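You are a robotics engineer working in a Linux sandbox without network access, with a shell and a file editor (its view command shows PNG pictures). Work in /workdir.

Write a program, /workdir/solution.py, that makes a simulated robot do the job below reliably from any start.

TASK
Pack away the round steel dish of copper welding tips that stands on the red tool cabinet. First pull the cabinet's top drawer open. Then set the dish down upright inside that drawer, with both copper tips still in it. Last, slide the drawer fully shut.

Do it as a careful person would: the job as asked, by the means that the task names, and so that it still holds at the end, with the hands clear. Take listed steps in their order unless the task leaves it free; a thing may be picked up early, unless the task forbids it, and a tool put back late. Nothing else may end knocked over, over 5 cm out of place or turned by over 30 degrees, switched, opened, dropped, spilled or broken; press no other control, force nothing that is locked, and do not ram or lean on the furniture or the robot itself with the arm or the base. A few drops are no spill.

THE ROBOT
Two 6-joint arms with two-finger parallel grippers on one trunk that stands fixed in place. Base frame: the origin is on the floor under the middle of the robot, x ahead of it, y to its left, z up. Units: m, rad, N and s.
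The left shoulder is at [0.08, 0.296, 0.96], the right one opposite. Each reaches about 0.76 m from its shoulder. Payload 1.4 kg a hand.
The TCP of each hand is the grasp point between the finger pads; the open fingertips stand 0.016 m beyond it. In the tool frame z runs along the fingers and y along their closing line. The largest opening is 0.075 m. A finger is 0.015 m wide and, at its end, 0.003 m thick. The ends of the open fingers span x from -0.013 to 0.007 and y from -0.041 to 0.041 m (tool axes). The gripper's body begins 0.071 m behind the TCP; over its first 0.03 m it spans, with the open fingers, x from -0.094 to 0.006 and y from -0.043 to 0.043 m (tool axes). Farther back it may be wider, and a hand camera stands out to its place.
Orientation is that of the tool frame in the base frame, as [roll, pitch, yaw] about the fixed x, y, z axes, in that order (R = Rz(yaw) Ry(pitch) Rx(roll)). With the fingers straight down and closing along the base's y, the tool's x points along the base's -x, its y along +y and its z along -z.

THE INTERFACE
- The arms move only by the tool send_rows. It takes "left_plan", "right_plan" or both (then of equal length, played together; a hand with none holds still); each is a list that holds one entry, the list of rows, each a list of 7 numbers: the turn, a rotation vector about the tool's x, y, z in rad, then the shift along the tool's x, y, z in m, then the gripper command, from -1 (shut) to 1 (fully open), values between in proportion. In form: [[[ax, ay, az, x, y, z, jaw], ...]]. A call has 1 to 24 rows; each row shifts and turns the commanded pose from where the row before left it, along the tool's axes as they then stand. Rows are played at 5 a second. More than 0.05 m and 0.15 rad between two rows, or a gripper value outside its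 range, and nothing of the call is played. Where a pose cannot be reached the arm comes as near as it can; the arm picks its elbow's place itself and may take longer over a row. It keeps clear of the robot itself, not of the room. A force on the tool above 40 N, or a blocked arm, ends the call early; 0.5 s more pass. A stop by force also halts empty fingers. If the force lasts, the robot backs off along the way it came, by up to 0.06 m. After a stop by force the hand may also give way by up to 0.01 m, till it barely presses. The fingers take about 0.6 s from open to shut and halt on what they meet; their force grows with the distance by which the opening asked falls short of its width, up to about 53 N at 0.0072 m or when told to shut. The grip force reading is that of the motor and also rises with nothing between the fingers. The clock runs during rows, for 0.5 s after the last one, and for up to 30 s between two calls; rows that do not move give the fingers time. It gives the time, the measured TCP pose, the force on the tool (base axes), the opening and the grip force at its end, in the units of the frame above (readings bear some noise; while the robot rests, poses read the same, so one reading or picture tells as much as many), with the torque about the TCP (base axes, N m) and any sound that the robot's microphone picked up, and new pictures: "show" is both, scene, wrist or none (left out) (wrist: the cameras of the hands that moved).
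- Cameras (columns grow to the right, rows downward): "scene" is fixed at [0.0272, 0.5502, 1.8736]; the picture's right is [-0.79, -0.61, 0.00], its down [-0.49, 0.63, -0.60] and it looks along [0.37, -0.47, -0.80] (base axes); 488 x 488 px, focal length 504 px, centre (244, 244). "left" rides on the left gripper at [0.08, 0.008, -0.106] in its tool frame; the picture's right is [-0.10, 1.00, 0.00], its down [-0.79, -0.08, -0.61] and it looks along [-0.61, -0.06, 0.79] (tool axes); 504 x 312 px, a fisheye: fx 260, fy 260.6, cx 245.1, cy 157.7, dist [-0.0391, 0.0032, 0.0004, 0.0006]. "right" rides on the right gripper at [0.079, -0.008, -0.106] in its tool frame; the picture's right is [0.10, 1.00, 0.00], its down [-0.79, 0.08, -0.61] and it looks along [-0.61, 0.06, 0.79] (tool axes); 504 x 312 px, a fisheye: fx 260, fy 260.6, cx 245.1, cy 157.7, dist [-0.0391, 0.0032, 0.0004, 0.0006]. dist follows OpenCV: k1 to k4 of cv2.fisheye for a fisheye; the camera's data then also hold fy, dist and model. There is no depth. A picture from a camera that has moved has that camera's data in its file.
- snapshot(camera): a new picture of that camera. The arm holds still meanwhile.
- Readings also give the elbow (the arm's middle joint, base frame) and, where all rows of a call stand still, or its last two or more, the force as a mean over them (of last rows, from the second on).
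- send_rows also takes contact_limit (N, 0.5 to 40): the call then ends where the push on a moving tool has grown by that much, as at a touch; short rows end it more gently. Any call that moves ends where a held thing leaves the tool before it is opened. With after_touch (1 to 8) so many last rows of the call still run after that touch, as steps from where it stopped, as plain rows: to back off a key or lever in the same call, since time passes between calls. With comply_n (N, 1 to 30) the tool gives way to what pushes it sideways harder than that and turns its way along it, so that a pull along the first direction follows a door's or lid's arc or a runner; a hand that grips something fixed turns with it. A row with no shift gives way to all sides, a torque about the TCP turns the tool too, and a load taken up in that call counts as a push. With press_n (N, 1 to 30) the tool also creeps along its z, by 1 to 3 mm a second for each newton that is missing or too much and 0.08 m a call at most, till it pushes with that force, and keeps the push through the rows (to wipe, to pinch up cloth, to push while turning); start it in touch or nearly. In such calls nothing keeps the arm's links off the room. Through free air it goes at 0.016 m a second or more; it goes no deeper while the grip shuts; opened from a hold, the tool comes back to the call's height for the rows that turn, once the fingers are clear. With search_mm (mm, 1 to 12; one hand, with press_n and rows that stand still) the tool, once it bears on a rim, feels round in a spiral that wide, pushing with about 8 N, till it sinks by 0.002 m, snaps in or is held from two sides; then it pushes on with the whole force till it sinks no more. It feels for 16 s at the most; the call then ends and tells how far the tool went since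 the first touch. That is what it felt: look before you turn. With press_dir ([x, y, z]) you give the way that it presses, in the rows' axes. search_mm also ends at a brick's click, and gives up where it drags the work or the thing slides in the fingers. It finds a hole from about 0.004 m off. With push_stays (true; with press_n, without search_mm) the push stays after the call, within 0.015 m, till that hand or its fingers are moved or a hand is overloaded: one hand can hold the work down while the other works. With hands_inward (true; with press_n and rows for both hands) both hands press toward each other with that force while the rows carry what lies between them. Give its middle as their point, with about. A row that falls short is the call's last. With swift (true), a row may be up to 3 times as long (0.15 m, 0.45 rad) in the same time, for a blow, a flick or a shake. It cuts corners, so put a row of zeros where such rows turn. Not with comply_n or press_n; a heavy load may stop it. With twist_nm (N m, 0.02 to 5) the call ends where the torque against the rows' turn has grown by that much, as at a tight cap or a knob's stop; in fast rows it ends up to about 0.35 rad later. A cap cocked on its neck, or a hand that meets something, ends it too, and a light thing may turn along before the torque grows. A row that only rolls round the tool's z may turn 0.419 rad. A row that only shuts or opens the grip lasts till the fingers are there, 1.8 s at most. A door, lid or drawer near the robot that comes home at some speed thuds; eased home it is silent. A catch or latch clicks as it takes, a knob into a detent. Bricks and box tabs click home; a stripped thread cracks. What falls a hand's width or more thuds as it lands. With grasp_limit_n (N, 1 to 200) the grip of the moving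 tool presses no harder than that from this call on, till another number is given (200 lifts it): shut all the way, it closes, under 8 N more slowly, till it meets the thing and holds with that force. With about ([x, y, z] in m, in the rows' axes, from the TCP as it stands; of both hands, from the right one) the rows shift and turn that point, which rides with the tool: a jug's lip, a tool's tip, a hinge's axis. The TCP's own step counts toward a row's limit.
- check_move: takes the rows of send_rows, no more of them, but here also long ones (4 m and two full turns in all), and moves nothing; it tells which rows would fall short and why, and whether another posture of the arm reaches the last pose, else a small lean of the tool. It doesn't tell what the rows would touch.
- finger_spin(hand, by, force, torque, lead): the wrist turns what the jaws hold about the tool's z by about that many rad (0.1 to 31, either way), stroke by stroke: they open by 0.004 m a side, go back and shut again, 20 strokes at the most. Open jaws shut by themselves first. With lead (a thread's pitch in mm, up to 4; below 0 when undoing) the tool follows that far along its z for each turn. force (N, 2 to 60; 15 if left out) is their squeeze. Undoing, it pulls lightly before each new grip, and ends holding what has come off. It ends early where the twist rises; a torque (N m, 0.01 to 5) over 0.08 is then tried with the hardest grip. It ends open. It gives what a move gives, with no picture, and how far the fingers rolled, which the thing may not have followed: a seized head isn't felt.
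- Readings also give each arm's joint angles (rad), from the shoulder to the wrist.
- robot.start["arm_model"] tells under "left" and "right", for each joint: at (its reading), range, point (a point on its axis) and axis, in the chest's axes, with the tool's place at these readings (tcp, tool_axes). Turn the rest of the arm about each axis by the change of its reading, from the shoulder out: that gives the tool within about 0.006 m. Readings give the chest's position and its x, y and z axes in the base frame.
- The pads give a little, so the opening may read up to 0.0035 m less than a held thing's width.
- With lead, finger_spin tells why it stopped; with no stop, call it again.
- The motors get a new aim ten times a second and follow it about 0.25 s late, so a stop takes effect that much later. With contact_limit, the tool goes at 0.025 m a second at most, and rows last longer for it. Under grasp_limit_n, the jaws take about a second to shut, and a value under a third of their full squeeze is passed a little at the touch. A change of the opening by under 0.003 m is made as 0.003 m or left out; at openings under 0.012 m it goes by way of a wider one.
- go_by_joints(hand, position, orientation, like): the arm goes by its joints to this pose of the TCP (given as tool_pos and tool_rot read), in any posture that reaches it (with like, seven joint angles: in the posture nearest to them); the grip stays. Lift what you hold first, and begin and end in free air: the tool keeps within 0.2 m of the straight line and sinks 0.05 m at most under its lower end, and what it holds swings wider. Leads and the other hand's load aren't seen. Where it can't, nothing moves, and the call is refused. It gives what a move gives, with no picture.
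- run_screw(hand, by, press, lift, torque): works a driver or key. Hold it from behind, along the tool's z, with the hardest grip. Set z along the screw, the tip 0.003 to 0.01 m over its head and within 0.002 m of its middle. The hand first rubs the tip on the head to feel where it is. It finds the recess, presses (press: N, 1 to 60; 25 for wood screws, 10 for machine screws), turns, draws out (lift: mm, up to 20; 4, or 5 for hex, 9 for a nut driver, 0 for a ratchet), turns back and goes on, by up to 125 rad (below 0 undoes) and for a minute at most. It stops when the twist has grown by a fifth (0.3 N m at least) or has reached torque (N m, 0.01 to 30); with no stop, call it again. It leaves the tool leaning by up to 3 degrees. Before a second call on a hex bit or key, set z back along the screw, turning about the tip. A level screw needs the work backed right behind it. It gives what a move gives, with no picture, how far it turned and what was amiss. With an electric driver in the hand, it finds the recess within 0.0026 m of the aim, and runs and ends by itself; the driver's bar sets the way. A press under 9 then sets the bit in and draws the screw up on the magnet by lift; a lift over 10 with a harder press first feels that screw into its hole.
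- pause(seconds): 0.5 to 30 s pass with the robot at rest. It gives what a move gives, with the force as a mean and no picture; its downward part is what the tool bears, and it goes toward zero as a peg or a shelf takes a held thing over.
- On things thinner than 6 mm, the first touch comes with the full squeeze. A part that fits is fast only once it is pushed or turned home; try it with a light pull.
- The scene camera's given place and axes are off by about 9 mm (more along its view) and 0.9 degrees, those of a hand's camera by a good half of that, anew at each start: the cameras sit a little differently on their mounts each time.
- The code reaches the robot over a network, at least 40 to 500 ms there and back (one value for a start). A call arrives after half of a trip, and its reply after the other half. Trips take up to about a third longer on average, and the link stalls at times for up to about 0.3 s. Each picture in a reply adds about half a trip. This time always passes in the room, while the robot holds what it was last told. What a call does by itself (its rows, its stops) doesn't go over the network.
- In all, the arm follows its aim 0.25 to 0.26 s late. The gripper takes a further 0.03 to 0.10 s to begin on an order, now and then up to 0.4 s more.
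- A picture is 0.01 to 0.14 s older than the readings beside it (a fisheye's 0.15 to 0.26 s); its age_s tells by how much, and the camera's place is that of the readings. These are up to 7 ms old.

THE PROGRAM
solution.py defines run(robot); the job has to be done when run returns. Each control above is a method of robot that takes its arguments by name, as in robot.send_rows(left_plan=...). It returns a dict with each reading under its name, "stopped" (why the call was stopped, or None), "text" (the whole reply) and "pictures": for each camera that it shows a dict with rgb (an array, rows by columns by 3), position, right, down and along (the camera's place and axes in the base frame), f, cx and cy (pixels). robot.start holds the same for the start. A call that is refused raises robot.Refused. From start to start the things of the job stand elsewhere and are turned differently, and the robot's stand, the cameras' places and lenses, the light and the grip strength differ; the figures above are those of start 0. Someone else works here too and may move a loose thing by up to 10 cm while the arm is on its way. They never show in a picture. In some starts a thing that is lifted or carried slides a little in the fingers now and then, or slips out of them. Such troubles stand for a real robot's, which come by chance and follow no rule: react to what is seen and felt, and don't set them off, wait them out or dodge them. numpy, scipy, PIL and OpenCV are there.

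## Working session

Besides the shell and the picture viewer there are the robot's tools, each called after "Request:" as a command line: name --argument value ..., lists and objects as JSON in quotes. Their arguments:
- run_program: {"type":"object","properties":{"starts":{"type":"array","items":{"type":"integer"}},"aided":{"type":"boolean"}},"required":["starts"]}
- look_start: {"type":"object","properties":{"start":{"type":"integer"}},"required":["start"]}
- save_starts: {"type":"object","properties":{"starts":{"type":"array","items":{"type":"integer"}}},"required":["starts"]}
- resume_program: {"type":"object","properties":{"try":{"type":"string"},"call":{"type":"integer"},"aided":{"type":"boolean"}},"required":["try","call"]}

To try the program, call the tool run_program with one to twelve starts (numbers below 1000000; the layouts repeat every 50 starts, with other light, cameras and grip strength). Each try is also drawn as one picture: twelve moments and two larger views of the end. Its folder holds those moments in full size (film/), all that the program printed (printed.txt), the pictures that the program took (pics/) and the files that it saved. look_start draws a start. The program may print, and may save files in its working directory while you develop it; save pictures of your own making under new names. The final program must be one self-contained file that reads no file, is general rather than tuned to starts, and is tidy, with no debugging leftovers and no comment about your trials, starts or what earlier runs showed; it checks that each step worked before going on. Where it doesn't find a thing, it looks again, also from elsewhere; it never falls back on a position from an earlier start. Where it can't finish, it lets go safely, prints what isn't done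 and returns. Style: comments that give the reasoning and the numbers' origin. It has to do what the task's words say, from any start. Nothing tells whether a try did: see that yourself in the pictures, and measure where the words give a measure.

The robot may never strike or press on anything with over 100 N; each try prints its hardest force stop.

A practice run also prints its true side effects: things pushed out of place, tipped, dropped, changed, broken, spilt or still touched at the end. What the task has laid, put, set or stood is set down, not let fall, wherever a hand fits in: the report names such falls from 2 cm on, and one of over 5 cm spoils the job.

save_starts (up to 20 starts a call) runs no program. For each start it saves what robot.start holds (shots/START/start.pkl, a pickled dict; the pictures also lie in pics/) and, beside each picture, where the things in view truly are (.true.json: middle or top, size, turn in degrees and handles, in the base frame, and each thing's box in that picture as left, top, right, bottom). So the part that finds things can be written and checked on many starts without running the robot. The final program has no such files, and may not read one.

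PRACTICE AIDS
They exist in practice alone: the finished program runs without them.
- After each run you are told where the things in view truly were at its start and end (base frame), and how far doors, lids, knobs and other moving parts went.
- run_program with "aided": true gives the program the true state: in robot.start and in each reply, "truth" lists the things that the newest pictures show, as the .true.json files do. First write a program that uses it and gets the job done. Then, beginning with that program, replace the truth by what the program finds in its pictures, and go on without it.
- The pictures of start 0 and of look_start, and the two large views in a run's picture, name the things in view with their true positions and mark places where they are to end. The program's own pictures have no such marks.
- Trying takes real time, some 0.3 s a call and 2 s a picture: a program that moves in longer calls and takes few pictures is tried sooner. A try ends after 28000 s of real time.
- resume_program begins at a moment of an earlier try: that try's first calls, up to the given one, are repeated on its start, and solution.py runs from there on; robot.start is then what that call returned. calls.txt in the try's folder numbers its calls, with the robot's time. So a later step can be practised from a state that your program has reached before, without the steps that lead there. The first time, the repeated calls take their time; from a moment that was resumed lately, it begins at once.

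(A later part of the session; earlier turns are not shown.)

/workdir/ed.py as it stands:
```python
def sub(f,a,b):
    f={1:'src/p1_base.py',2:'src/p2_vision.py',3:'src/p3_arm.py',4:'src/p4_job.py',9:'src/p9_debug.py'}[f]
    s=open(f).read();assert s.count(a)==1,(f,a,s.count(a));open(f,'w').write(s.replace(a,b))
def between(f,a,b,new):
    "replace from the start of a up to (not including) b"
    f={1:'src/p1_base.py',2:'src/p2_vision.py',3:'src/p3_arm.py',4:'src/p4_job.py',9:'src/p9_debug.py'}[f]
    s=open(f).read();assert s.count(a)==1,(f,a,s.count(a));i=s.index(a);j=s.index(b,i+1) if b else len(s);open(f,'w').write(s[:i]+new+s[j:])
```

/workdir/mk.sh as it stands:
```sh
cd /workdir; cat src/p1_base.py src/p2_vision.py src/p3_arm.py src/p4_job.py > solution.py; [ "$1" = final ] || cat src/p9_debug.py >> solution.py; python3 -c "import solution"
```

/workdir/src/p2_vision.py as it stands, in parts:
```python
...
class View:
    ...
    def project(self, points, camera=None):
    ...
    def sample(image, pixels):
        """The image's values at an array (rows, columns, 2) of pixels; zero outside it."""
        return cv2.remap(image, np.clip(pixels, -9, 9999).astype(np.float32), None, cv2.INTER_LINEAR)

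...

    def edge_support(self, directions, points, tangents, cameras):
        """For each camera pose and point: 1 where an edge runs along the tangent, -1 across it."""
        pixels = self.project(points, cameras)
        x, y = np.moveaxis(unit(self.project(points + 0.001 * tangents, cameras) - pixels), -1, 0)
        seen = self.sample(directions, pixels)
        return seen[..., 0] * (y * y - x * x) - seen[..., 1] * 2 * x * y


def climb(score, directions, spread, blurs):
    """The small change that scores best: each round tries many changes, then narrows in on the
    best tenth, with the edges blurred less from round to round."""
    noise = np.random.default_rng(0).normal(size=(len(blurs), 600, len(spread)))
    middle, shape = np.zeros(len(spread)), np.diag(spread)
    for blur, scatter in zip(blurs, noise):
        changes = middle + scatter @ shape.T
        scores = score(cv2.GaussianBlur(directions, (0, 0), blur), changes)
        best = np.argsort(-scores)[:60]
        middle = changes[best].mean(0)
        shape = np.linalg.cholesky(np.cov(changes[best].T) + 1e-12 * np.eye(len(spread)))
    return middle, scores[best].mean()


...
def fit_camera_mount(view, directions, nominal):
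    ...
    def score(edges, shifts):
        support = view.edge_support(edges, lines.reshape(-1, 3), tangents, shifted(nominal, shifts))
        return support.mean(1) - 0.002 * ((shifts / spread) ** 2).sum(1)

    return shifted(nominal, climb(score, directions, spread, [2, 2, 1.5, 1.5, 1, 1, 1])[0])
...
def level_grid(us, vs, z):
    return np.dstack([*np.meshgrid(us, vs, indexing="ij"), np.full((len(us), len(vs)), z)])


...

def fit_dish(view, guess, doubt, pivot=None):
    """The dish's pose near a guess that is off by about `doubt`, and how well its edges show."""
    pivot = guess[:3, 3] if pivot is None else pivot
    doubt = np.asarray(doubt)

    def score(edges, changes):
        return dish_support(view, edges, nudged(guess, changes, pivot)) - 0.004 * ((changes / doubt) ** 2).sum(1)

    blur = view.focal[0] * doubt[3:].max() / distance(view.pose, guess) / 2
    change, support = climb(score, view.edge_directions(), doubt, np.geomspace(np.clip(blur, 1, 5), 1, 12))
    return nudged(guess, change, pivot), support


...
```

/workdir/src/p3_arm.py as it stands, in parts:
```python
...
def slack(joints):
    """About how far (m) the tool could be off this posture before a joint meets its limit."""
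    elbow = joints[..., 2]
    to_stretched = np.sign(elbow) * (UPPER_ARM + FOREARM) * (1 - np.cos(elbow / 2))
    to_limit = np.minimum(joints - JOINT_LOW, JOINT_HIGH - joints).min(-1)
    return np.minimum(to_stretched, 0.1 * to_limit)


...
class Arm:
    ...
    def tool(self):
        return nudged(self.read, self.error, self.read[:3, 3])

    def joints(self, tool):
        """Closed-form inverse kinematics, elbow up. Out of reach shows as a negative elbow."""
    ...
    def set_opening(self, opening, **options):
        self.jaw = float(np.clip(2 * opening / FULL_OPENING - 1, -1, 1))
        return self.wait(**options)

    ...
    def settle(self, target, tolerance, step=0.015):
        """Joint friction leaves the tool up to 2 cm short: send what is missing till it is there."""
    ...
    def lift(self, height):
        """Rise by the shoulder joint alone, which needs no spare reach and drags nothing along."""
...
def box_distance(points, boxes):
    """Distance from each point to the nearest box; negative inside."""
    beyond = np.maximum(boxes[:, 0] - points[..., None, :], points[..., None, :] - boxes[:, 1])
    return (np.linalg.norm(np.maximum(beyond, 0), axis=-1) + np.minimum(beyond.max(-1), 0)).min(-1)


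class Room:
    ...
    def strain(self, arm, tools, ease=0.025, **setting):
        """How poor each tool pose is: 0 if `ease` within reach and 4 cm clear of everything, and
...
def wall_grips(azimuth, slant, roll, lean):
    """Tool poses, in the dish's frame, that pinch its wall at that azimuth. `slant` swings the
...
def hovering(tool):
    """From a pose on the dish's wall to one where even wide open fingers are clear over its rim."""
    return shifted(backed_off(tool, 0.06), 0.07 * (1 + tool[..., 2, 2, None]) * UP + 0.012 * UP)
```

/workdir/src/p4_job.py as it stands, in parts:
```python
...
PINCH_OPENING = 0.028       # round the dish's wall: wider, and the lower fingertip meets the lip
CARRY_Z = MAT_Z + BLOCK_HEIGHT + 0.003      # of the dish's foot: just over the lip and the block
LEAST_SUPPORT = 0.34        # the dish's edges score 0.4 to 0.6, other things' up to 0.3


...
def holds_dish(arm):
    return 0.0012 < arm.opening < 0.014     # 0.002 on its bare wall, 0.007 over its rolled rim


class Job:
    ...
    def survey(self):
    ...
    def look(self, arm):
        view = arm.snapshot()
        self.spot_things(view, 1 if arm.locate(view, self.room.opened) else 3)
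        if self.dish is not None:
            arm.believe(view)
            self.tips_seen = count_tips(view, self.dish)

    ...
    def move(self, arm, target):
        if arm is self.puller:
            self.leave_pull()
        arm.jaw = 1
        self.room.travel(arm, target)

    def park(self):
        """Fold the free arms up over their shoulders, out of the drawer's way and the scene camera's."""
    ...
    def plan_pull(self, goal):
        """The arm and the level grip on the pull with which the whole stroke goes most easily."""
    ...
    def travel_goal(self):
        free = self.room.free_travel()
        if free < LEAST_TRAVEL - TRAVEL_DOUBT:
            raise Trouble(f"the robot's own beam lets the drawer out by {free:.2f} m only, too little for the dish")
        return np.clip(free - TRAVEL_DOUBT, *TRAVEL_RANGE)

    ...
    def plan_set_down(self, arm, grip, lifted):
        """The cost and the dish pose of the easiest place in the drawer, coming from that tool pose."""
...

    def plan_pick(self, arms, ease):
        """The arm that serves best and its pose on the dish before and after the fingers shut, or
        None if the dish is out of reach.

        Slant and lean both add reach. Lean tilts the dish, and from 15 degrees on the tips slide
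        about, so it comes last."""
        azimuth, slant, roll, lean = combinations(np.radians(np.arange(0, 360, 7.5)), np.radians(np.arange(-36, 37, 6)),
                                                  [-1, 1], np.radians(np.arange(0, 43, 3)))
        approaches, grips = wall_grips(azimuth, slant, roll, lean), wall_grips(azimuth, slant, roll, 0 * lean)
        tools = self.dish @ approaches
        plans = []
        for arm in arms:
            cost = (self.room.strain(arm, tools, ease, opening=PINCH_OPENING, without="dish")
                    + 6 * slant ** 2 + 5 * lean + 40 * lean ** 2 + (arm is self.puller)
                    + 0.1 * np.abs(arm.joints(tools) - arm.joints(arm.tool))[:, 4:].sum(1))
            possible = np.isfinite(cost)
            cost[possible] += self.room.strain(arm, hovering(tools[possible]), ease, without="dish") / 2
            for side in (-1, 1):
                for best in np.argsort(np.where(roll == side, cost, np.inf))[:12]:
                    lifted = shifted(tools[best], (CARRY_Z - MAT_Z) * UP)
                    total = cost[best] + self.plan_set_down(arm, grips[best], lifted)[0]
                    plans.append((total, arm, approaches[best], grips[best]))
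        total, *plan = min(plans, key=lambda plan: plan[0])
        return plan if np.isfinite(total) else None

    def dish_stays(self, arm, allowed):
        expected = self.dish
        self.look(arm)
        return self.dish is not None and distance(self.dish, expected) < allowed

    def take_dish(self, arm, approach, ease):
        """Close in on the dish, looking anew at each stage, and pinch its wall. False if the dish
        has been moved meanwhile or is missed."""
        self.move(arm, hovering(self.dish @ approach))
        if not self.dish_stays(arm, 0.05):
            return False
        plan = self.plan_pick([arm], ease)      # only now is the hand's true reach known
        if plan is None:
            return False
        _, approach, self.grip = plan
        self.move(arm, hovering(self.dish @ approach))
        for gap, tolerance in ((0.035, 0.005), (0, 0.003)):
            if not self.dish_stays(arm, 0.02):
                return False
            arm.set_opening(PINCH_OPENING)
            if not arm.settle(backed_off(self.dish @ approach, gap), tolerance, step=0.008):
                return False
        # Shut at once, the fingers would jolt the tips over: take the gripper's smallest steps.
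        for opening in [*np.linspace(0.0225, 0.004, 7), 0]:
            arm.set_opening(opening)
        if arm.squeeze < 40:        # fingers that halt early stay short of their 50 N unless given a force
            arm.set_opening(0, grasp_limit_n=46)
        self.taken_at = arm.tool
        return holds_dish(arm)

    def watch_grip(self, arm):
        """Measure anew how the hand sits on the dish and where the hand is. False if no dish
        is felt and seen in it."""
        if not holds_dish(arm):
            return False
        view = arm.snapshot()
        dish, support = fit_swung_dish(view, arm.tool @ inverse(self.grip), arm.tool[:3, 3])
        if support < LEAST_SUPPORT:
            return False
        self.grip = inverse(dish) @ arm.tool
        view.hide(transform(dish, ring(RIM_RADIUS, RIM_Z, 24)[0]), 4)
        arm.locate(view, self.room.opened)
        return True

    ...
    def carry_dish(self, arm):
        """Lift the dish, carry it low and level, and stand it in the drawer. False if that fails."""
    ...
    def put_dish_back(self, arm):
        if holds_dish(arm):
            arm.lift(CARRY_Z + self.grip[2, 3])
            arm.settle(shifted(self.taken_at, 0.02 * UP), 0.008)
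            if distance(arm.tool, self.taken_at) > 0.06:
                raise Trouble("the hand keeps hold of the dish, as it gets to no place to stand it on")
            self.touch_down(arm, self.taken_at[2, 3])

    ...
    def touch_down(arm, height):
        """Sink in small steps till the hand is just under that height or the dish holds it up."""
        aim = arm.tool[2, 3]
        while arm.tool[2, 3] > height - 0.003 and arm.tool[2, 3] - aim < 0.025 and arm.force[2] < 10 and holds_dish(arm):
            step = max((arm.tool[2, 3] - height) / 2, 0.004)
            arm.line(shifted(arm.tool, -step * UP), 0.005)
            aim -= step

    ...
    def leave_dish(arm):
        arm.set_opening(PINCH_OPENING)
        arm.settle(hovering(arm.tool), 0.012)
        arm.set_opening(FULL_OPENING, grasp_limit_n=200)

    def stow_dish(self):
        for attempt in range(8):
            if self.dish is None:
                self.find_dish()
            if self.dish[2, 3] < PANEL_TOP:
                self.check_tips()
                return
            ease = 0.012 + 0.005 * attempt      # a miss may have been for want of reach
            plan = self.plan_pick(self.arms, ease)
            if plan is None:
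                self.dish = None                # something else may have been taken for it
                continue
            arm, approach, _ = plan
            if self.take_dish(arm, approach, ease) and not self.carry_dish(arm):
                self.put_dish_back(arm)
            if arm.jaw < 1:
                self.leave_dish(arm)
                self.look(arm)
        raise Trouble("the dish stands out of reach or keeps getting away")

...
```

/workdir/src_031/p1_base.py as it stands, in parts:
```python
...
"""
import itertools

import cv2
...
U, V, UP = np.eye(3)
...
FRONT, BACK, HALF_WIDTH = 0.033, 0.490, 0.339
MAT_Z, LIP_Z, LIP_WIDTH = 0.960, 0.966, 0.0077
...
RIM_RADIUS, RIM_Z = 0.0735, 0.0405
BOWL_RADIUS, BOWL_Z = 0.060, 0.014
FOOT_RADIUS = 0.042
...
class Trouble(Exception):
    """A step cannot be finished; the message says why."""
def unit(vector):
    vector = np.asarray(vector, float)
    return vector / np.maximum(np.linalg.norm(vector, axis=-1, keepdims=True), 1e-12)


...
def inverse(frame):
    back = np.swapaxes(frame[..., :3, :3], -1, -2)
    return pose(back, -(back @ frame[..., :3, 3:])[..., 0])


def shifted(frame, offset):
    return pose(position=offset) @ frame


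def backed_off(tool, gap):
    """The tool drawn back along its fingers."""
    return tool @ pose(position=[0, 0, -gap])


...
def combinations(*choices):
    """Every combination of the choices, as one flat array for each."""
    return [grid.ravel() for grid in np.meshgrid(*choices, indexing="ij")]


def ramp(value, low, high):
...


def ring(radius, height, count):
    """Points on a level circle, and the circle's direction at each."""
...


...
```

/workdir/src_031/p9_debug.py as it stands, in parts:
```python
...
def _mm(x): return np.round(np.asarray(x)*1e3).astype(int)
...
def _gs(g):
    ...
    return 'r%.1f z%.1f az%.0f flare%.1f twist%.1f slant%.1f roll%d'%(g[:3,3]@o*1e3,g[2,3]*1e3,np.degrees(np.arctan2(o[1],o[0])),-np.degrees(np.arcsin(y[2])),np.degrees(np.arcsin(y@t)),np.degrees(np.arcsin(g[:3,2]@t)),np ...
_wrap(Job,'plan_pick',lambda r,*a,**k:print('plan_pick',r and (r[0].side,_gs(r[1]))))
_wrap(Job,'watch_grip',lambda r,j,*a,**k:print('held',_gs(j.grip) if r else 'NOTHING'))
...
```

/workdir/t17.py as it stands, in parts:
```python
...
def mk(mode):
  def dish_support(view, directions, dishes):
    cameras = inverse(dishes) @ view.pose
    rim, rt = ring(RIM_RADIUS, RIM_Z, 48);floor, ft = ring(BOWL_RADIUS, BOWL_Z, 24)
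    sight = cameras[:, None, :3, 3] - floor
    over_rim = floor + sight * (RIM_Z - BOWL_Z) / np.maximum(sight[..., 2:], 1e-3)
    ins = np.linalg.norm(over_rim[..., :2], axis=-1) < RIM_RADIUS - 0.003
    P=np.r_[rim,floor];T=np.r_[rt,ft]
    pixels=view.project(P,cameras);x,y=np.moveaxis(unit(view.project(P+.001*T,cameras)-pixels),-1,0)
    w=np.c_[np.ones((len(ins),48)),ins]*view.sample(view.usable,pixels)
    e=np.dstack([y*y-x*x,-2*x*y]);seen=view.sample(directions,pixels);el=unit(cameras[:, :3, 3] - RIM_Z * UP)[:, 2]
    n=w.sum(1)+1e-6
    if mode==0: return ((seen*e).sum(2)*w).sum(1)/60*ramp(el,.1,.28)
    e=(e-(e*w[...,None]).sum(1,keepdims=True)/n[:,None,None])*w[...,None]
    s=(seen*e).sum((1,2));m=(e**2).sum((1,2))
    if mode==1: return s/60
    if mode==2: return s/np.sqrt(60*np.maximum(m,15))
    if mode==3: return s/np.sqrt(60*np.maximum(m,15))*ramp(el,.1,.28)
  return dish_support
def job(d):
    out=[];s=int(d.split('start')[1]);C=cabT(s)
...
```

```bash
cd /workdir && python3 - <<'E'
from ed import *
between(2,'    def edge_support(self','def climb','''    def expected_edges(self, points, tangents, cameras):
        """For each camera pose: the points' pixels, and what edge_directions should show there."""
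        pixels = self.project(points, cameras)
        x, y = np.moveaxis(unit(self.project(points + 0.001 * tangents, cameras) - pixels), -1, 0)
        return pixels, np.dstack([y * y - x * x, -2 * x * y])


''')
sub(2,'''        support = view.edge_support(edges, lines.reshape(-1, 3), tangents, shifted(nominal, shifts))
        return support.mean(1) - 0.002 * ((shifts / spread) ** 2).sum(1)
''','''        pixels, expected = view.expected_edges(lines.reshape(-1, 3), tangents, shifted(nominal, shifts))
        return (view.sample(edges, pixels) * expected).sum(2).mean(1) - 0.002 * ((shifts / spread) ** 2).sum(1)
''')
between(2,'def dish_support','def fit_dish','''def dish_support(view, directions, dishes):
    """How well the edges of the rim and of the bowl's floor show for each of the dish poses."""
    cameras = inverse(dishes) @ view.pose
    points, tangents = np.hstack([ring(RIM_RADIUS, RIM_Z, 48), ring(BOWL_RADIUS, BOWL_Z, 24)])
    pixels, expected = view.expected_edges(points, tangents, cameras)
    sight = cameras[:, None, :3, 3] - points
    over_rim = points + sight * (RIM_Z - points[:, 2:]) / np.maximum(sight[..., 2:], 1e-3)
    unhidden = (points[:, 2] == RIM_Z) | (np.linalg.norm(over_rim[..., :2], axis=-1) < RIM_RADIUS - 0.003)
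    shown = (unhidden * view.sample(view.usable, pixels))[..., None]
    # Seen from low down, the rim would fit any straight lines: so its mean direction does not
    # count, and the lowest views do not count at all.
    mean = (expected * shown).sum(1, keepdims=True) / (shown.sum(1, keepdims=True) + 1e-6)
    expected = (expected - mean) * shown
    support = (view.sample(directions, pixels) * expected).sum((1, 2))
    support /= np.sqrt(60 * np.maximum((expected ** 2).sum((1, 2)), 15))    # a whole dish shows 60 points
    return support * ramp(unit(cameras[:, :3, 3] - RIM_Z * UP)[:, 2], 0.08, 0.25)


''')
sub(4,'''LEAST_SUPPORT = 0.34        # the dish's edges score 0.4 to 0.6, other things' up to 0.3
''','''LEAST_SUPPORT = 0.31        # the dish's edges score 0.35 to 0.7, other things' up to 0.3
MOST_LEAN = np.radians(8)   # a firm pinch tilts the dish by its lean; the tips slide from 15 degrees on

# `approach` and `grip` are the tool's poses on the dish before and after the fingers shut. `drag`
# is None, or the shift that is to bring the dish nearer instead of carrying it.
Pinch = collections.namedtuple("Pinch", "arm approach grip lean drag")
''')
sub(1,'import itertools\n','import collections\nimport itertools\n')
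between(4,'    def plan_pick','    def dish_stays','''    def plan_drag(self, arm):
        """A shift along the mat that brings the dish nearer to the arm, or None if there is no room."""
        start = self.dish[:3, 3]
        ends = level_grid(np.arange(FRONT + 0.07, 0.3, 0.01), np.arange(-0.24, 0.245, 0.01), start[2]).reshape(-1, 3)
        gain = np.linalg.norm(start - arm.shoulder) - np.linalg.norm(ends - arm.shoulder, axis=1)
        gain -= 2 * ((ends - start) ** 2).sum(1)
        if "block" in self.room.loose:
            for ahead, room in ((0, RIM_RADIUS + 0.025), (0.09, 0.045)):    # the dish, and the fingers before it
                ways = np.linspace(start, ends, 10) + ahead * unit(arm.shoulder - start)
                gaps = box_distance(ways, self.room.loose["block"][None])
                gain[gaps.min(0) < np.minimum(room, gaps[0] - 0.003)] = 0
        return ends[gain.argmax()] - start if gain.max() > 0.025 else None

    def plan_pick(self, arms, ease):
        """The pinch that serves best, or None if the dish is out of reach.

        Slant and lean both add reach. Slant weakens the hold. Much lean is good only for drawing
        the dish nearer, and is the last resort where that cannot be done."""
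        azimuth, slant, roll, lean = combinations(np.radians(np.arange(0, 360, 7.5)), np.radians(np.arange(-36, 37, 6)),
                                                  [-1, 1], np.radians(np.arange(0, 46, 3)))
        approaches, grips = wall_grips(azimuth, slant, roll, lean), wall_grips(azimuth, slant, roll, 0 * lean)
        tools = self.dish @ approaches
        plans = []
        for arm in arms:
            drag = self.plan_drag(arm)
            dragging = (lean > MOST_LEAN) & (drag is not None)
            looking_down = unit((backed_off(approaches, 0.035) @ arm.mount)[:, :3, 3] - RIM_Z * UP)[:, 2]
            cost = (self.room.strain(arm, tools, ease, opening=PINCH_OPENING, without="dish")
                    + np.where(dragging, 1.5 + 2 * lean ** 2, 5 * lean + 40 * lean ** 2) + 6 * slant ** 2
                    + 3 * (1 - ramp(looking_down, 0.15, 0.35)) + (arm is self.puller)
                    + 0.1 * np.abs(arm.joints(tools) - arm.joints(arm.tool))[:, 4:].sum(1))
            possible = np.isfinite(cost)
            cost[possible] += self.room.strain(arm, hovering(tools[possible]), ease, without="dish") / 2
            for side in (-1, 1):
                for best in np.argsort(np.where(roll == side, cost, np.inf))[:12]:
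                    lifted = shifted(tools[best], (CARRY_Z - MAT_Z) * UP)
                    plans.append((cost[best] + self.plan_set_down(arm, grips[best], lifted)[0],
                                  Pinch(arm, approaches[best], grips[best], lean[best], drag if dragging[best] else None)))
        total, pinch = min(plans, key=lambda plan: plan[0])
        return pinch if np.isfinite(total) else None

''')
between(4,'    def take_dish','    def watch_grip','''    def close_in(self, pinch, ease):
        """Bring the open fingers astride the dish's wall, looking anew at each stage. Gives the
        pinch as it has turned out, or None if the dish has been moved meanwhile or is missed."""
        arm = pinch.arm
        self.move(arm, hovering(self.dish @ pinch.approach))
        # Only after this look is the hand's true reach known.
        pinch = self.plan_pick([arm], ease) if self.dish_stays(arm, 0.05) else None
        if pinch is None:
            return None
        self.move(arm, hovering(self.dish @ pinch.approach))
        for gap, tolerance in ((0.035, 0.005), (0, 0.003)):
            if not self.dish_stays(arm, 0.02):
                return None
            arm.set_opening(PINCH_OPENING)
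            if not arm.settle(backed_off(self.dish @ pinch.approach, gap), tolerance, step=0.008):
                return None
        return pinch

    def drag_dish(self, pinch):
        """Close the fingers only till they bear on the wall. Raised a little, the dish wedges
        between them by its own weight and comes along all but level, trailing on the mat."""
        arm, height = pinch.arm, pinch.arm.tool[2, 3]
        for opening in CLOSING_STEPS:
            if arm.squeeze < 4 and opening > 0.02 * pinch.lean:     # some 2 cm of wall lie askew between them
                arm.set_opening(opening)
        target = shifted(arm.tool, pinch.drag + (height + 0.01 - arm.tool[2, 3]) * UP)
        arm.lift(target[2, 3])
        arm.settle(target, 0.008, step=0.008)
        self.touch_down(arm, height)

    def take_dish(self, pinch):
        arm, self.grip = pinch.arm, pinch.grip
        for opening in CLOSING_STEPS:
            arm.set_opening(opening)
        if arm.squeeze < 40:        # fingers that halt early stay short of their 50 N unless given a force
            arm.set_opening(0, grasp_limit_n=46)
        self.taken_at = arm.tool
        return holds_dish(arm)

''')
sub(4,'''CARRY_Z = ''','''CLOSING_STEPS = [*np.linspace(0.0225, 0.004, 7), 0]     # the gripper's smallest, not to jolt the tips over
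CARRY_Z = ''')
between(4,'''            plan = self.plan_pick(self.arms, ease)''','''        raise Trouble("the dish stands out of''','''            pinch = self.plan_pick(self.arms, ease)
            if pinch is None:
                self.dish = None                # something else may have been taken for it
                continue
            arm, pinch = pinch.arm, self.close_in(pinch, ease)
            if pinch and pinch.drag is not None:
                self.drag_dish(pinch)
            elif pinch and self.take_dish(pinch) and not self.carry_dish(arm):
                self.put_dish_back(arm)
            if arm.jaw < 1:
                self.leave_dish(arm)
                self.look(arm)
''')
sub(9,"r and (r[0].side,_gs(r[1]))","r and (r[0].side,_gs(r[1]),'' if r.drag is None else 'DRAG%s'%_mm(r.drag[:2]))")
E
sh mk.sh; cat > t7.py <<'E'
# offline planning check on saved starts
import sys,time
from dev import *
src=open('solution.py').read();exec(src)
import builtins
print=lambda *a:None
class R: pass
for s in map(int,sys.argv[1:]):
    r=R();r.start=start(s);j=Job(r);t=time.time();j.survey()
    def mv(arm,target): arm.read=target
    j.room.travel=mv
    try:
        goal=j.travel_goal()
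        j.park();a,g=j.plan_pull(goal);a.read=shifted(g,-goal*U);j.puller=a;j.room.opened=goal
        if j.dish is None: builtins.print(s,'no dish');continue
        o=[s,'goal %d'%(goal*1e3),a.side[0],_mm(j.dish[:2,3])]
        for k in range(3):
            p=j.plan_pick(j.arms,.012+.005*k)
            o+=['|',p.arm.side[0],' '.join(x for x in _gs(p.approach).split()[2:] if x[0]!='t').replace('.0',''),'sl%d'%_mm(slack(p.arm.joints(j.dish@p.approach)))]
            if p.drag is None: break
            o+=['DRAG',_mm(p.drag[:2])];j.dish=shifted(j.dish,p.drag)
        builtins.print(*o)
    except Trouble as e: builtins.print(s,e)
E
time python3 t7.py $(seq 0 49)
```

```text
0 goal 270 r [160 -44] | l az142 flare39 slant4.2 roll1 sl16 DRAG [-57 184] | l az121 flare18 slant-2.1 roll-1 sl43
1 goal 270 r [156 -49] | r az-158 flare54 slant-0.6 roll1 sl10 DRAG [-53 -31] | r az151 flare30 slant-39.1 roll-1 sl10
2 goal 270 r [110   5] | l az113 flare45 slant-4.7 roll-1 sl13 DRAG [ -7 175] | l az164 flare18 slant14 roll1 sl17
3 goal 213 r [111  77] | l az149 flare18 slant2.1 roll1 sl31
4 goal 270 r [114 -93] | l az127 flare51 slant5.2 roll1 sl14 DRAG [-11 123] | l az157 flare21 slant26.2 roll1 sl14
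5 goal 261 r [111   1] | l az106 flare21 slant-8.4 roll-1 sl25
6 goal 270 r [116   7] | l az157 flare21 slant20.3 roll1 sl16
7 goal 264 r [112   7] | l az98 flare21 slant-14.3 roll-1 sl32
8 goal 270 r [110  83] | l az157 flare18 slant8 roll1 sl20
9 goal 270 r [108 -14] | l az113 flare51 slant-5.2 roll-1 sl14 DRAG [-5 34] | l az164 flare33 slant33.5 roll1 sl6
10 goal 270 r [112  80] | l az149 flare24 slant14.7 roll1 sl19
11 goal 253 r [151 -51] | l az134 flare33 slant3.6 roll1 sl31 DRAG [-48  81] | l az127 flare21 slant-3.6 roll1 sl46
12 goal 270 r [115  75] | l az149 flare24 slant14.7 roll1 sl16
13 goal 270 r [186 -50] | l az113 flare54 slant-5.4 roll-1 sl14 DRAG [-83  80] | l az91 flare27 slant-15 roll-1 sl18
14 goal 270 r [111  15] | l az164 flare36 slant33.8 roll1 sl5
15 goal 263 r [155 -41] | l az127 flare36 slant3.9 roll1 sl28 DRAG [-52  61] | l az98 flare21 slant-8.4 roll-1 sl28
16 goal 264 r [111  46] | l az113 flare18 slant-8 roll-1 sl39
17 goal 270 r [109  -5] | l az113 flare48 slant-5 roll-1 sl13 DRAG [-6 35] | l az157 flare36 slant27.8 roll1 sl16
18 goal 255 r [111  34] | l az134 flare21 slant2.4 roll1 sl43
19 goal 270 r [115 -85] | l az127 flare45 slant4.7 roll1 sl16 DRAG [-12 115] | l az98 flare24 slant-14.7 roll-1 sl27
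20 goal 210 r [111 -79] | l az149 flare21 slant14.3 roll1 sl19
21 goal 257 r [112  -1] | l az157 flare18 slant14 roll1 sl24
22 goal 261 r [113  54] | l az113 flare18 slant-8 roll-1 sl40
23 goal 257 r [110 -80] | l az127 flare36 slant3.9 roll1 sl26 DRAG [ -7 110] | l az98 flare18 slant-14 roll-1 sl28
24 goal 210 r [112 -89] | l az127 flare30 slant3.3 roll1 sl31 DRAG [ -9 119] | l az127 flare18 slant-3.9 roll1 sl42
25 goal 263 r [111  -5] | l az91 flare21 slant-14.3 roll-1 sl12
26 goal 257 r [112  31] | l az134 flare21 slant2.4 roll1 sl43
27 goal 253 r [113 -82] | l az127 flare36 slant3.9 roll1 sl28 DRAG [-10 102] | l az98 flare18 slant-14 roll-1 sl29
28 goal 211 r [114  30] | l az142 flare18 slant2.1 roll1 sl41
29 goal 270 r [108  66] | l az157 flare21 slant14.3 roll1 sl14
30 goal 270 r [175 -43] | l az106 flare42 slant-10.5 roll-1 sl13 DRAG [-72  63] | l az91 flare24 slant-14.7 roll-1 sl18
31 goal 210 r [114 -82] | l az149 flare24 slant14.7 roll1 sl19
32 goal 210 r [114  -6] | l az142 flare18 slant8 roll1 sl41
33 goal 263 r [113 -77] | l az127 flare36 slant3.9 roll1 sl24 DRAG [-10  97] | l az98 flare21 slant-8.4 roll-1 sl25
34 the robot's own beam lets the drawer out by 0.06 m only, too little for the dish
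35 goal 263 r [177 -45] | l az142 flare36 slant3.9 roll1 sl21 DRAG [-74  95] | l az127 flare21 slant-3.6 roll1 sl45
36 goal 255 r [112 -91] | l az127 flare36 slant3.9 roll1 sl22 DRAG [ -9 111] | l az98 flare18 slant-14 roll-1 sl25
37 goal 259 r [143 -37] | l az127 flare33 slant3.6 roll1 sl25 DRAG [-40  77] | l az98 flare18 slant-14 roll-1 sl31
38 goal 263 r [113  10] | l az91 flare18 slant-14 roll-1 sl12
39 the robot's own beam lets the drawer out by 0.11 m only, too little for the dish
40 goal 270 r [110  30] | l az149 flare30 slant21.3 roll1 sl18
41 goal 257 r [111   8] | l az98 flare18 slant-14 roll-1 sl24
42 goal 253 r [114  20] | l az134 flare21 slant8.4 roll1 sl41
43 goal 270 r [110  -6] | l az113 flare51 slant-5.2 roll-1 sl17 DRAG [-7 46] | l az157 flare36 slant27.8 roll1 sl18
44 goal 255 r [112  51] | l az142 flare18 slant8 roll1 sl40
45 goal 266 r [113  74] | l az142 flare18 slant2.1 roll1 sl35
46 goal 257 r [115  17] | l az142 flare21 slant8.4 roll1 sl31
47 no dish
48 goal 266 r [111  61] | l az142 flare18 slant8 roll1 sl33
49 goal 259 r [117  65] | l az142 flare18 slant8 roll1 sl42
real	2m6.464s
user	2m3.260s
sys	0m3.258s
```

```bash
cd /workdir && python3 - <<'E'
from ed import *
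sub(4,'''MOST_LEAN = np.radians(8)   # a firm pinch tilts the dish by its lean; the tips slide from 15 degrees on
''','')
between(4,'    def plan_drag','    def dish_stays','''    def plan_drag(self, arm):
        """A short shift along the mat, clear of the lip and the block, that brings the dish nearer
        to the arm; None if there is no room for one."""
        start, nearest = self.dish[:3, 3], FRONT + LIP_WIDTH + FOOT_RADIUS + 0.012
        ends = level_grid(np.arange(nearest, 0.3, 0.01), np.arange(-0.24, 0.245, 0.005), start[2]).reshape(-1, 3)
        gain = np.linalg.norm(start - arm.shoulder) - np.linalg.norm(ends - arm.shoulder, axis=1)
        gain -= 3 * ((ends - start) ** 2).sum(1)
        if "block" in self.room.loose:
            gaps = box_distance(np.linspace(start, ends, 10), self.room.loose["block"][None])
            gain[gaps.min(0) < np.minimum(RIM_RADIUS + 0.025, gaps[0])] = 0
        return ends[gain.argmax()] - start if gain.max() > 0.02 else None

    def plan_pick(self, arms, ease):
        """The pinch that serves best, or None if the dish is out of reach.

        Slant and lean both add reach. Slant weakens the hold. Lean tilts the dish once the fingers
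        are shut, and from 15 degrees on the tips slide about: then it is better dragged nearer first."""
        azimuth, slant, roll, lean = combinations(np.radians(np.arange(0, 360, 7.5)), np.radians(np.arange(-36, 37, 6)),
                                                  [-1, 1], np.radians(np.arange(0, 46, 3)))
        approaches, grips = wall_grips(azimuth, slant, roll, lean), wall_grips(azimuth, slant, roll, 0 * lean)
        tools = self.dish @ approaches
        plans = []
        for arm in arms:
            looking_down = unit((backed_off(approaches, 0.035) @ arm.mount)[:, :3, 3] - RIM_Z * UP)[:, 2]
            cost = (self.room.strain(arm, tools, ease, opening=PINCH_OPENING, without="dish")
                    + 6 * slant ** 2 + 3 * (1 - ramp(looking_down, 0.15, 0.35)) + (arm is self.puller)
                    + 0.1 * np.abs(arm.joints(tools) - arm.joints(arm.tool))[:, 4:].sum(1))
            possible = np.isfinite(cost)
            cost[possible] += self.room.strain(arm, hovering(tools[possible]), ease, without="dish") / 2
            drag, drag_cost, tilt_cost = self.plan_drag(arm), np.full(len(cost), np.inf), 5 * lean + 40 * lean ** 2
            if drag is not None:
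                drag_cost[possible] = 2.5 + 2 * lean[possible] ** 2 + self.room.strain(
                    arm, shifted(tools[possible], drag + 0.01 * UP), ease, opening=0.02, without="dish") / 2
            cost += np.minimum(drag_cost, tilt_cost)
            for side in (-1, 1):
                for best in np.argsort(np.where(roll == side, cost, np.inf))[:12]:
                    pinch = Pinch(arm, approaches[best], grips[best], lean[best], drag if drag_cost[best] < tilt_cost[best] else None)
                    lifted = shifted(tools[best], (CARRY_Z - MAT_Z) * UP)
                    plans.append((cost[best] + self.plan_set_down(arm, pinch.grip, lifted)[0], pinch))
        total, pinch = min(plans, key=lambda plan: plan[0])
        return pinch if np.isfinite(total) else None

''')
sub(4,'''        for attempt in range(8):
            if self.dish is None:''','''        for attempt in range(8):
            if self.dish is None or attempt == 0:''')
E
sh mk.sh; sed -i "s/^        if j.dish is None: builtins.*/        T=truth(s);P=lambda n:transform(inverse(cabT(s)),[T[n]['centre']])[0];j.dish=pose(position=P('steel parts dish')*[1,1,0]+MAT_Z*UP);B=j.room.loose.get('block');j.room.loose.setdefault('block',box((.08,.2),(.165,.235),(.96,.99)))/; s/_mm(j.dish\[:2,3\])\]/_mm(j.dish[:2,3]),B if B is None else _mm(B[:,:2].T.ravel())]/" t7.py;  python3 t7.py 0 1 2 4 9 11 13 14 15 17 19 23 24 30 33 35 36 40 43 47
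```

```text
0 goal 270 r [158 -49] None | l az127 flare42 slant-1.5 roll1 sl20 DRAG [-64 114] | l az157 flare18 slant14 roll1 sl17
1 goal 270 r [156 -50] [ 76 188 172 252] | r az-158 flare54 slant-0.6 roll1 sl10 DRAG [-61 -20] | r az151 flare30 slant-33.2 roll-1 sl7
2 goal 270 r [112   6] None | l az113 flare45 slant-4.7 roll-1 sl13 DRAG [-17  59] | l az157 flare30 slant21.3 roll1 sl20
4 goal 270 r [112 -92] [ 84 196 152 228] | l az113 flare51 slant0.8 roll-1 sl18 DRAG [-17 137] | l az157 flare18 slant25.9 roll1 sl15
9 goal 270 r [112 -13] [ 68 184 144 220] | l az121 flare51 slant0.8 roll-1 sl12 DRAG [-17  58] | l az157 flare33 slant27.5 roll1 sl18
11 goal 253 r [152 -50] [ 76 192 144 224] | l az157 flare24 slant26.6 roll1 sl20
13 goal 270 r [187 -50] [ 60 188 156 228] | l az121 flare54 slant0.6 roll-1 sl12 DRAG [-83 105] | l az149 flare24 slant14.7 roll1 sl16
14 goal 270 r [112  14] [ 80 196 148 232] | l az113 flare48 slant-5 roll-1 sl21 DRAG [-17  31] | l az157 flare33 slant27.5 roll1 sl16
15 goal 263 r [157 -51] [ 84 192 136 228] | l az127 flare36 slant-2 roll1 sl23 DRAG [-62  86] | l az113 flare21 slant-2.4 roll-1 sl43
17 goal 270 r [112  -4] [ 72 188 152 228] | l az113 flare48 slant-5 roll-1 sl13 DRAG [-17  54] | l az157 flare33 slant21.6 roll1 sl19
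19 goal 270 r [112 -83] [ 88 196 148 228] | l az119 flare45 slant-1.2 roll1 sl16 DRAG [-17 128] | l az98 flare21 slant-14.3 roll-1 sl27
23 goal 257 r [112 -95] [ 76 192 156 228] | l az119 flare39 slant-1.8 roll1 sl24 DRAG [-17 140] | l az98 flare18 slant-8 roll-1 sl25
24 goal 210 r [112 -91] [ 96 192 140 224] | l az149 flare21 slant26.2 roll1 sl20
30 goal 270 r [175 -49] [ 88 196 136 228] | l az113 flare45 slant-4.7 roll-1 sl16 DRAG [-81  84] | l az149 flare18 slant20 roll1 sl16
33 goal 263 r [112 -78] [ 92 196 140 228] | l az119 flare36 slant-2 roll1 sl22 DRAG [-17 118] | l az119 flare21 slant-3.6 roll1 sl44
35 goal 263 r [175 -50] [ 92 196 152 228] | l az119 flare39 slant-1.8 roll1 sl21 DRAG [-80 100] | l az98 flare18 slant-8 roll-1 sl23
36 goal 255 r [112 -91] [ 80 196 148 228] | l az127 flare36 slant3.9 roll1 sl22 DRAG [-17 136] | l az106 flare18 slant-8 roll-1 sl37
40 goal 270 r [112  30] [ 52 188 160 228] | l az134 flare36 slant3.9 roll1 sl22 DRAG [-17  30] | l az149 flare24 slant20.6 roll1 sl17
43 goal 270 r [112  -7] [ 72 192 156 228] | l az113 flare51 slant-5.2 roll-1 sl15 DRAG [-17  62] | l az157 flare33 slant21.6 roll1 sl17
47 goal 270 r [112  -7] [112 196 176 260] | l az106 flare48 slant-5 roll-1 sl11 DRAG [-17  82] | l az157 flare27 slant26.9 roll1 sl20
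```

Request:
run_program --starts '[150,151,154,159,164,123]' --aided true

```text
start 150: the program ran to its end; ended at 351 s after 277 calls; force stops 0; side effects: none; picture: runs/038_start150/film.png
truly, at the start (base frame, m): top tool cabinet drawer middle [0.708, 0.241, 0.872], slid to 0.0 (shut 0.0, open 0.375); steel parts dish middle [0.74, 0.203, 0.981], turned -45.0 degrees; sanding block middle [0.552, 0.368, 0.975], turned 45.0 degrees; second tool cabinet drawer middle [0.708, 0.241, 0.779], slid to 0.0 (shut 0.0, open 0.375); vice handle middle [0.733, -0.568, 0.928], turned to 0.0 degrees (shut 0.0, open 8640.0); new contact tip middle [0.726, 0.217, 0.977], turned -45.0 degrees
truly, at the end (base frame, m): top tool cabinet drawer middle [0.515, 0.048, 0.872], slid to 0.2732 (shut 0.0, open 0.375); steel parts dish middle [0.699, 0.201, 0.981], turned -46.0 degrees; top tool cabinet drawer inside top [0.578, 0.112, 0.852], turned -45.0 degrees; new contact tip middle [0.69, 0.215, 0.977], turned -49.0 degrees; new contact tip middle [0.708, 0.188, 0.977], turned -48.0 degrees; sanding block middle [0.552, 0.368, 0.975], turned 45.0 degrees; third tool cabinet drawer middle [0.708, 0.241, 0.685], slid to 0.0 (shut 0.0, open 0.375); ink pad middle [0.974, 0.337, 0.966], turned -45.0 degrees
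truly, parts that move: top tool cabinet drawer slides from 0 (shut) to 375 (open) mm: 0 at the start, 0 to 273.3 on the way, 273.2 at the end; second tool cabinet drawer slides from 0 (shut) to 375 (open) mm: 0 at the start, 0 to 0 on the way, 0 at the end; vice handle turns from 0 (shut) to 8640 (open) degrees: 0 at the start, 0 to 0 on the way, 0 at the end; third tool cabinet drawer slides from 0 (shut) to 375 (open) mm: 0 at the start, 0 to 0 on the way, 0 at the end; fourth tool cabinet drawer slides from 0 (shut) to 375 (open) mm: 0 at the start, 0 to 0 on the way, 0 at the end
Not done: set the dish down in it with both tips; slide the drawer shut (the dish stands out of reach or keeps getting away).

start 151: the program ran to its end; ended at 215 s after 142 calls; force stops 1, the hardest at 40 N; side effects: none; picture: runs/038_start151/film.png
truly, at the start (base frame, m): top tool cabinet drawer middle [0.821, -0.13, 0.872], slid to 0.0 (shut 0.0, open 0.375); steel parts dish middle [0.814, -0.18, 0.981], turned -90.0 degrees; vice jaw middle [0.441, -0.72, 0.912], slid to 0.0 (shut 0.0, open 0.096); new contact tip middle [0.814, -0.2, 0.977], turned -90.0 degrees; vice handle middle [0.267, -0.72, 0.928], turned to 0.0 degrees (shut 0.0, open 8640.0); new contact tip middle [0.814, -0.16, 0.977], turned -90.0 degrees
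truly, at the end (base frame, m): top tool cabinet drawer middle [0.821, -0.13, 0.872], slid to 0.0003 (shut 0.0, open 0.375)
truly, parts that move: top tool cabinet drawer slides from 0 (shut) to 375 (open) mm: 0 at the start, 0 to 267.1 on the way, 0.3 at the end; vice jaw slides from 0 (shut) to 96 (open) mm: 0 at the start, 0 to 0 on the way, 0 at the end; vice handle turns from 0 (shut) to 8640 (open) degrees: 0 at the start, 0 to 0 on the way, 0 at the end; second tool cabinet drawer slides from 0 (shut) to 375 (open) mm: 0 at the start, 0 to 0 on the way, 0 at the end; third tool cabinet drawer slides from 0 (shut) to 375 (open) mm: 0 at the start, 0 to 0 on the way, 0 at the end; fourth tool cabinet drawer slides from 0 (shut) to 375 (open) mm: 0 at the start, 0 to 0 on the way, 0 at the end
Done: the dish stands in the shut top drawer with both tips in it.

start 154: the program ran to its end; ended at 151 s after 99 calls; force stops 0; side effects: none; picture: runs/038_start154/film.png
truly, at the start (base frame, m): top tool cabinet drawer middle [0.743, 0.206, 0.872], slid to 0.0 (shut 0.0, open 0.375); steel parts dish middle [0.772, 0.105, 0.981], turned -45.0 degrees; sanding block middle [0.587, 0.332, 0.975], turned 45.0 degrees; parts bin middle [0.297, 0.65, 0.86], turned -49.0 degrees
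truly, at the end (base frame, m): top tool cabinet drawer middle [0.743, 0.206, 0.872], slid to 0.0 (shut 0.0, open 0.375); steel parts dish middle [0.749, 0.221, 0.873], turned -60.0 degrees; sanding block middle [0.587, 0.332, 0.975], turned 45.0 degrees; new contact tip middle [0.741, 0.236, 0.87], turned -60.0 degrees; new contact tip middle [0.76, 0.204, 0.87], turned -59.0 degrees
truly, parts that move: top tool cabinet drawer slides from 0 (shut) to 375 (open) mm: 0 at the start, 0 to 271.4 on the way, 0 at the end; second tool cabinet drawer slides from 0 (shut) to 375 (open) mm: 0 at the start, 0 to 0 on the way, 0 at the end; third tool cabinet drawer slides from 0 (shut) to 375 (open) mm: 0 at the start, 0 to 0 on the way, 0 at the end; fourth tool cabinet drawer slides from 0 (shut) to 375 (open) mm: 0 at the start, 0 to 0 on the way, 0 at the end
Done: the dish stands in the shut top drawer with both tips in it.

start 159: the program ran to its end; ended at 151 s after 103 calls; force stops 0; side effects: none; picture: runs/038_start159/film.png
truly, at the start (base frame, m): top tool cabinet drawer middle [0.814, 0.206, 0.872], slid to 0.0 (shut 0.0, open 0.375); steel parts dish middle [0.787, 0.161, 0.981], turned -45.0 degrees; parts bin middle [0.368, 0.65, 0.86], turned -49.0 degrees; sanding block middle [0.658, 0.332, 0.975], turned 45.0 degrees
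truly, at the end (base frame, m): top tool cabinet drawer middle [0.814, 0.206, 0.872], slid to -0.0 (shut 0.0, open 0.375); steel parts dish middle [0.801, 0.238, 0.873], turned -68.0 degrees; sanding block middle [0.658, 0.332, 0.975], turned 45.0 degrees
truly, parts that move: top tool cabinet drawer slides from 0 (shut) to 375 (open) mm: 0 at the start, 0 to 267.8 on the way, -0 at the end; second tool cabinet drawer slides from 0 (shut) to 375 (open) mm: 0 at the start, 0 to 0 on the way, 0 at the end; third tool cabinet drawer slides from 0 (shut) to 375 (open) mm: 0 at the start, 0 to 0 on the way, 0 at the end; fourth tool cabinet drawer slides from 0 (shut) to 375 (open) mm: 0 at the start, 0 to 0 on the way, 0 at the end
Done: the dish stands in the shut top drawer with both tips in it.

start 164: the program ran to its end; ended at 181 s after 114 calls; force stops 0; side effects: none; picture: runs/038_start164/film.png
truly, at the start (base frame, m): top tool cabinet drawer middle [0.814, 0.206, 0.872], slid to 0.0 (shut 0.0, open 0.375); steel parts dish middle [0.768, 0.18, 0.981], turned -45.0 degrees; sanding block middle [0.658, 0.332, 0.975], turned 45.0 degrees; parts bin middle [0.368, 0.65, 0.86], turned -49.0 degrees
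truly, at the end (base frame, m): top tool cabinet drawer middle [0.814, 0.206, 0.872], slid to -0.0 (shut 0.0, open 0.375); steel parts dish middle [0.827, 0.217, 0.873], turned -53.0 degrees; sanding block middle [0.658, 0.332, 0.975], turned 45.0 degrees
truly, parts that move: top tool cabinet drawer slides from 0 (shut) to 375 (open) mm: 0 at the start, 0 to 271.1 on the way, -0 at the end; second tool cabinet drawer slides from 0 (shut) to 375 (open) mm: 0 at the start, 0 to 0 on the way, 0 at the end; third tool cabinet drawer slides from 0 (shut) to 375 (open) mm: 0 at the start, 0 to 0 on the way, 0 at the end; fourth tool cabinet drawer slides from 0 (shut) to 375 (open) mm: 0 at the start, 0 to 0 on the way, 0 at the end
Done: the dish stands in the shut top drawer with both tips in it.

start 123: the program ran to its end; ended at 183 s after 106 calls; force stops 0; side effects: none; picture: runs/038_start123/film.png
truly, at the start (base frame, m): top tool cabinet drawer middle [0.673, 0.206, 0.872], slid to 0.0 (shut 0.0, open 0.375); steel parts dish middle [0.703, 0.103, 0.981], turned -45.0 degrees; sanding block middle [0.516, 0.332, 0.975], turned 45.0 degrees; new contact tip middle [0.689, 0.117, 0.977], turned -45.0 degrees; new contact tip middle [0.717, 0.089, 0.977], turned -45.0 degrees; second tool cabinet drawer middle [0.673, 0.206, 0.779], slid to 0.0 (shut 0.0, open 0.375); third tool cabinet drawer middle [0.673, 0.206, 0.685], slid to 0.0 (shut 0.0, open 0.375); vice handle middle [0.698, -0.603, 0.928], turned to 0.0 degrees (shut 0.0, open 8640.0)
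truly, at the end (base frame, m): top tool cabinet drawer middle [0.673, 0.206, 0.872], slid to -0.0 (shut 0.0, open 0.375); steel parts dish middle [0.693, 0.199, 0.873], turned -58.0 degrees; sanding block middle [0.516, 0.332, 0.975], turned 45.0 degrees; new contact tip middle [0.682, 0.217, 0.869], turned -60.0 degrees; new contact tip middle [0.692, 0.19, 0.87], turned -56.0 degrees
truly, parts that move: top tool cabinet drawer slides from 0 (shut) to 375 (open) mm: 0 at the start, 0 to 260.1 on the way, -0 at the end; second tool cabinet drawer slides from 0 (shut) to 375 (open) mm: 0 at the start, 0 to 0 on the way, 0 at the end; third tool cabinet drawer slides from 0 (shut) to 375 (open) mm: 0 at the start, 0 to 0 on the way, 0 at the end; vice handle turns from 0 (shut) to 8640 (open) degrees: 0 at the start, 0 to 0 on the way, 0 at the end; fourth tool cabinet drawer slides from 0 (shut) to 375 (open) mm: 0 at the start, 0 to 0 on the way, 0 at the end
Done: the dish stands in the shut top drawer with both tips in it.
```

```bash
cd /workdir && python3 sm.py 38
```

```text
== 038_start150 277 calls
 so-0.000 
 PICK left az127 flare42 slant-1.5 roll1 DRAG[-66  95] 
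 PICK left az134 flare42 slant4.5 roll1 DRAG[-63  95] 
 PICK left az134 flare42 slant-1.5 roll1 DRAG[-61 105] 
 PICK left az142 flare42 slant4.5 roll1 DRAG[-63  97] 
 PICK left az134 flare42 slant-1.5 roll1 DRAG[-52  99] 
 PICK left az134 flare42 slant-1.5 roll1 DRAG[-53  95] l t133[held thing left the tool; the commanded p sup#18:0.36 sup#18:0.36 
 PICK left az134 flare39 slant-1.8 roll1 DRAG[-26  89] 
 PICK left az134 flare39 slant-1.8 roll1 DRAG[-32  85] l t174[held thing left the tool; the commanded p sup#22:0.37 sup#22:0.37 
 PICK left az142 flare39 slant4.2 roll1 DRAG[-33  92] 
 PICK left az142 flare39 slant4.2 roll1 DRAG[-36  84] 
 PICK left az142 flare39 slant4.2 roll1 DRAG[-37  88] 
 PICK left az134 flare42 slant-1.5 roll1 DRAG[-35  82] l t253[held thing left the tool; the commanded p sup#30:0.38 sup#30:0.38 
 PICK left az134 flare42 slant-1.5 roll1 DRAG[-34  88] 
 PICK left az134 flare42 slant-1.5 roll1 DRAG[-38  84] l t294[held thing left the tool; the commanded p sup#34:0.36 sup#34:0.36 
 PICK left az134 flare42 slant-1.5 roll1 DRAG[-32  84] 
 PICK left az134 flare42 slant-1.5 roll1 DRAG[-37  83] l t334[held thing left the tool; the commanded p Not done: set the dish down in it with both tips; slide the drawer shut (the dish stands out of reach or keeps getting away).
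  tilts [] dish [128 -22 981] 0  tip [132  -6 977] 0  tip [125 -37 977] 0
== 038_start159 103 calls
 so-0.007 sup#3:0.37 sup#6:0.39 
 PICK left az121 flare51 slant0.8 roll-1 DRAG[-16  66] 
 PICK left az121 flare51 slant0.8 roll-1 DRAG[-16  66] l t54[held thing left the tool; the commanded po 
 PICK left az157 flare30 slant27.2 roll1  
 PICK left az157 flare33 slant27.5 roll1  tips#13:1 l t99[held thing left the tool; the commanded po held(z36.5 f28.3 s28.8) held(z37.0 f28.2 s28.7) held(z37.4 f28.2 s29.1) held(z37.5 f28.2 s28.9) so-0.007 Done
  tilts ['3', '3', '3', '1', '1', '1'] dish [-91  32 873] 0  tip [-83  48 870] 0  tip [-98  15 870] 0
== 038_start123 106 calls
 so0.002 
 PICK left az127 flare36 slant3.9 roll1 DRAG[-18 134] 
 PICK left az127 flare36 slant3.9 roll1 DRAG[-20 141] l t68[held thing left the tool; the commanded po 
 PICK left az127 flare21 slant2.4 roll1  
 PICK left az119 flare18 slant-9.9 roll1  held(z37.3 f18.2 s-7.7) held(z35.3 f18.2 s-9.5) held(z35.0 f17.7 s-10.1) held(z35.0 f18.2 s-9.6) so0.002 Done
  tilts ['6', '1', '2', '1', '1']  dish [173 -20 873] 0  tip [177   1 869] 0  tip [165 -25 870] 0
== 038_start154 99 calls
 so-0.000 
 PICK left az106 flare51 slant-5.2 roll-1 DRAG[-20 138] 
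 PICK left az106 flare48 slant-5 roll-1 DRAG[-17 133] 
 PICK left az98 flare24 slant-14.7 roll-1  
 PICK left az98 flare24 slant-14.7 roll-1  held(z34.1 f19.9 s-14.7) held(z34.0 f19.8 s-15.0) held(z34.3 f19.8 s-15.7) LOCFAIL#17 held(z35.8 f19.3 s-14.8) LOCFAIL#18 so-0.000 Done
  tilts ['3', '5', '2', '1'] dish [177   6 873] 0  tip [182  23 870] 0  tip [173 -13 870] 0
== 038_start151 142 calls
 so-0.002 
 PICK right az-158 flare57 slant-0.4 roll1 DRAG[-61 -26] sup#7:0.31 sup#7:0.32 tips#7:0 
 PICK left az-158 flare33 slant39.4 roll1  sup#9:0.32 sup#9:0.32 tips#9:1 
 PICK right az-166 flare60 slant-0.2 roll1 DRAG[-58 -24] 
 PICK right az-166 flare57 slant-0.4 roll1 DRAG[-60 -25] sup#12:0.33 sup#12:0.33 sup#13:0.31 sup#13:0.31 sup#13:0.31 sup#15:0.35 sup#15:0.36 
 PICK right az151 flare33 slant-39.4 roll-1  
 PICK right az151 flare27 slant-38.8 roll-1  held(z39.2 f26.4 s-40.0) held(z42.6 f29.4 s-43.9) held(z44.4 f30.3 s-44.1) held(z46.7 f29.4 s-44.2) held(z46.7 f29.5 s-44.2) l t206[F passed its limit at 40 N (the readings  l t207[F changed by as much as was asked; the co l t208[click] so-0.002 Done
  tilts ['1', '1', '8', '4', '1', '2', '1'] dish [-86   1 873] 0  tip [-99  20 869] 0  tip [-73 -12 870] 0
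== 038_start164 114 calls
 so-0.000 
 PICK left az113 flare45 slant-4.7 roll-1 DRAG[-17  28] 
 PICK left az113 flare45 slant-4.7 roll-1 DRAG[-15  25] l t67[held thing left the tool; the commanded po tips#10:1 
 PICK left az157 flare30 slant33.2 roll1  
 PICK left az157 flare30 slant33.2 roll1  held(z39.0 f24.7 s34.2) held(z39.4 f24.6 s34.3) held(z40.3 f24.6 s34.8) held(z42.9 f23.7 s34.1) so-0.000 Done
  tilts ['5', '1', '1', '1', '1'] dish [-92  -1 873] 0  tip [-88  15 870] 0  tip [-98 -18 870] 0
```

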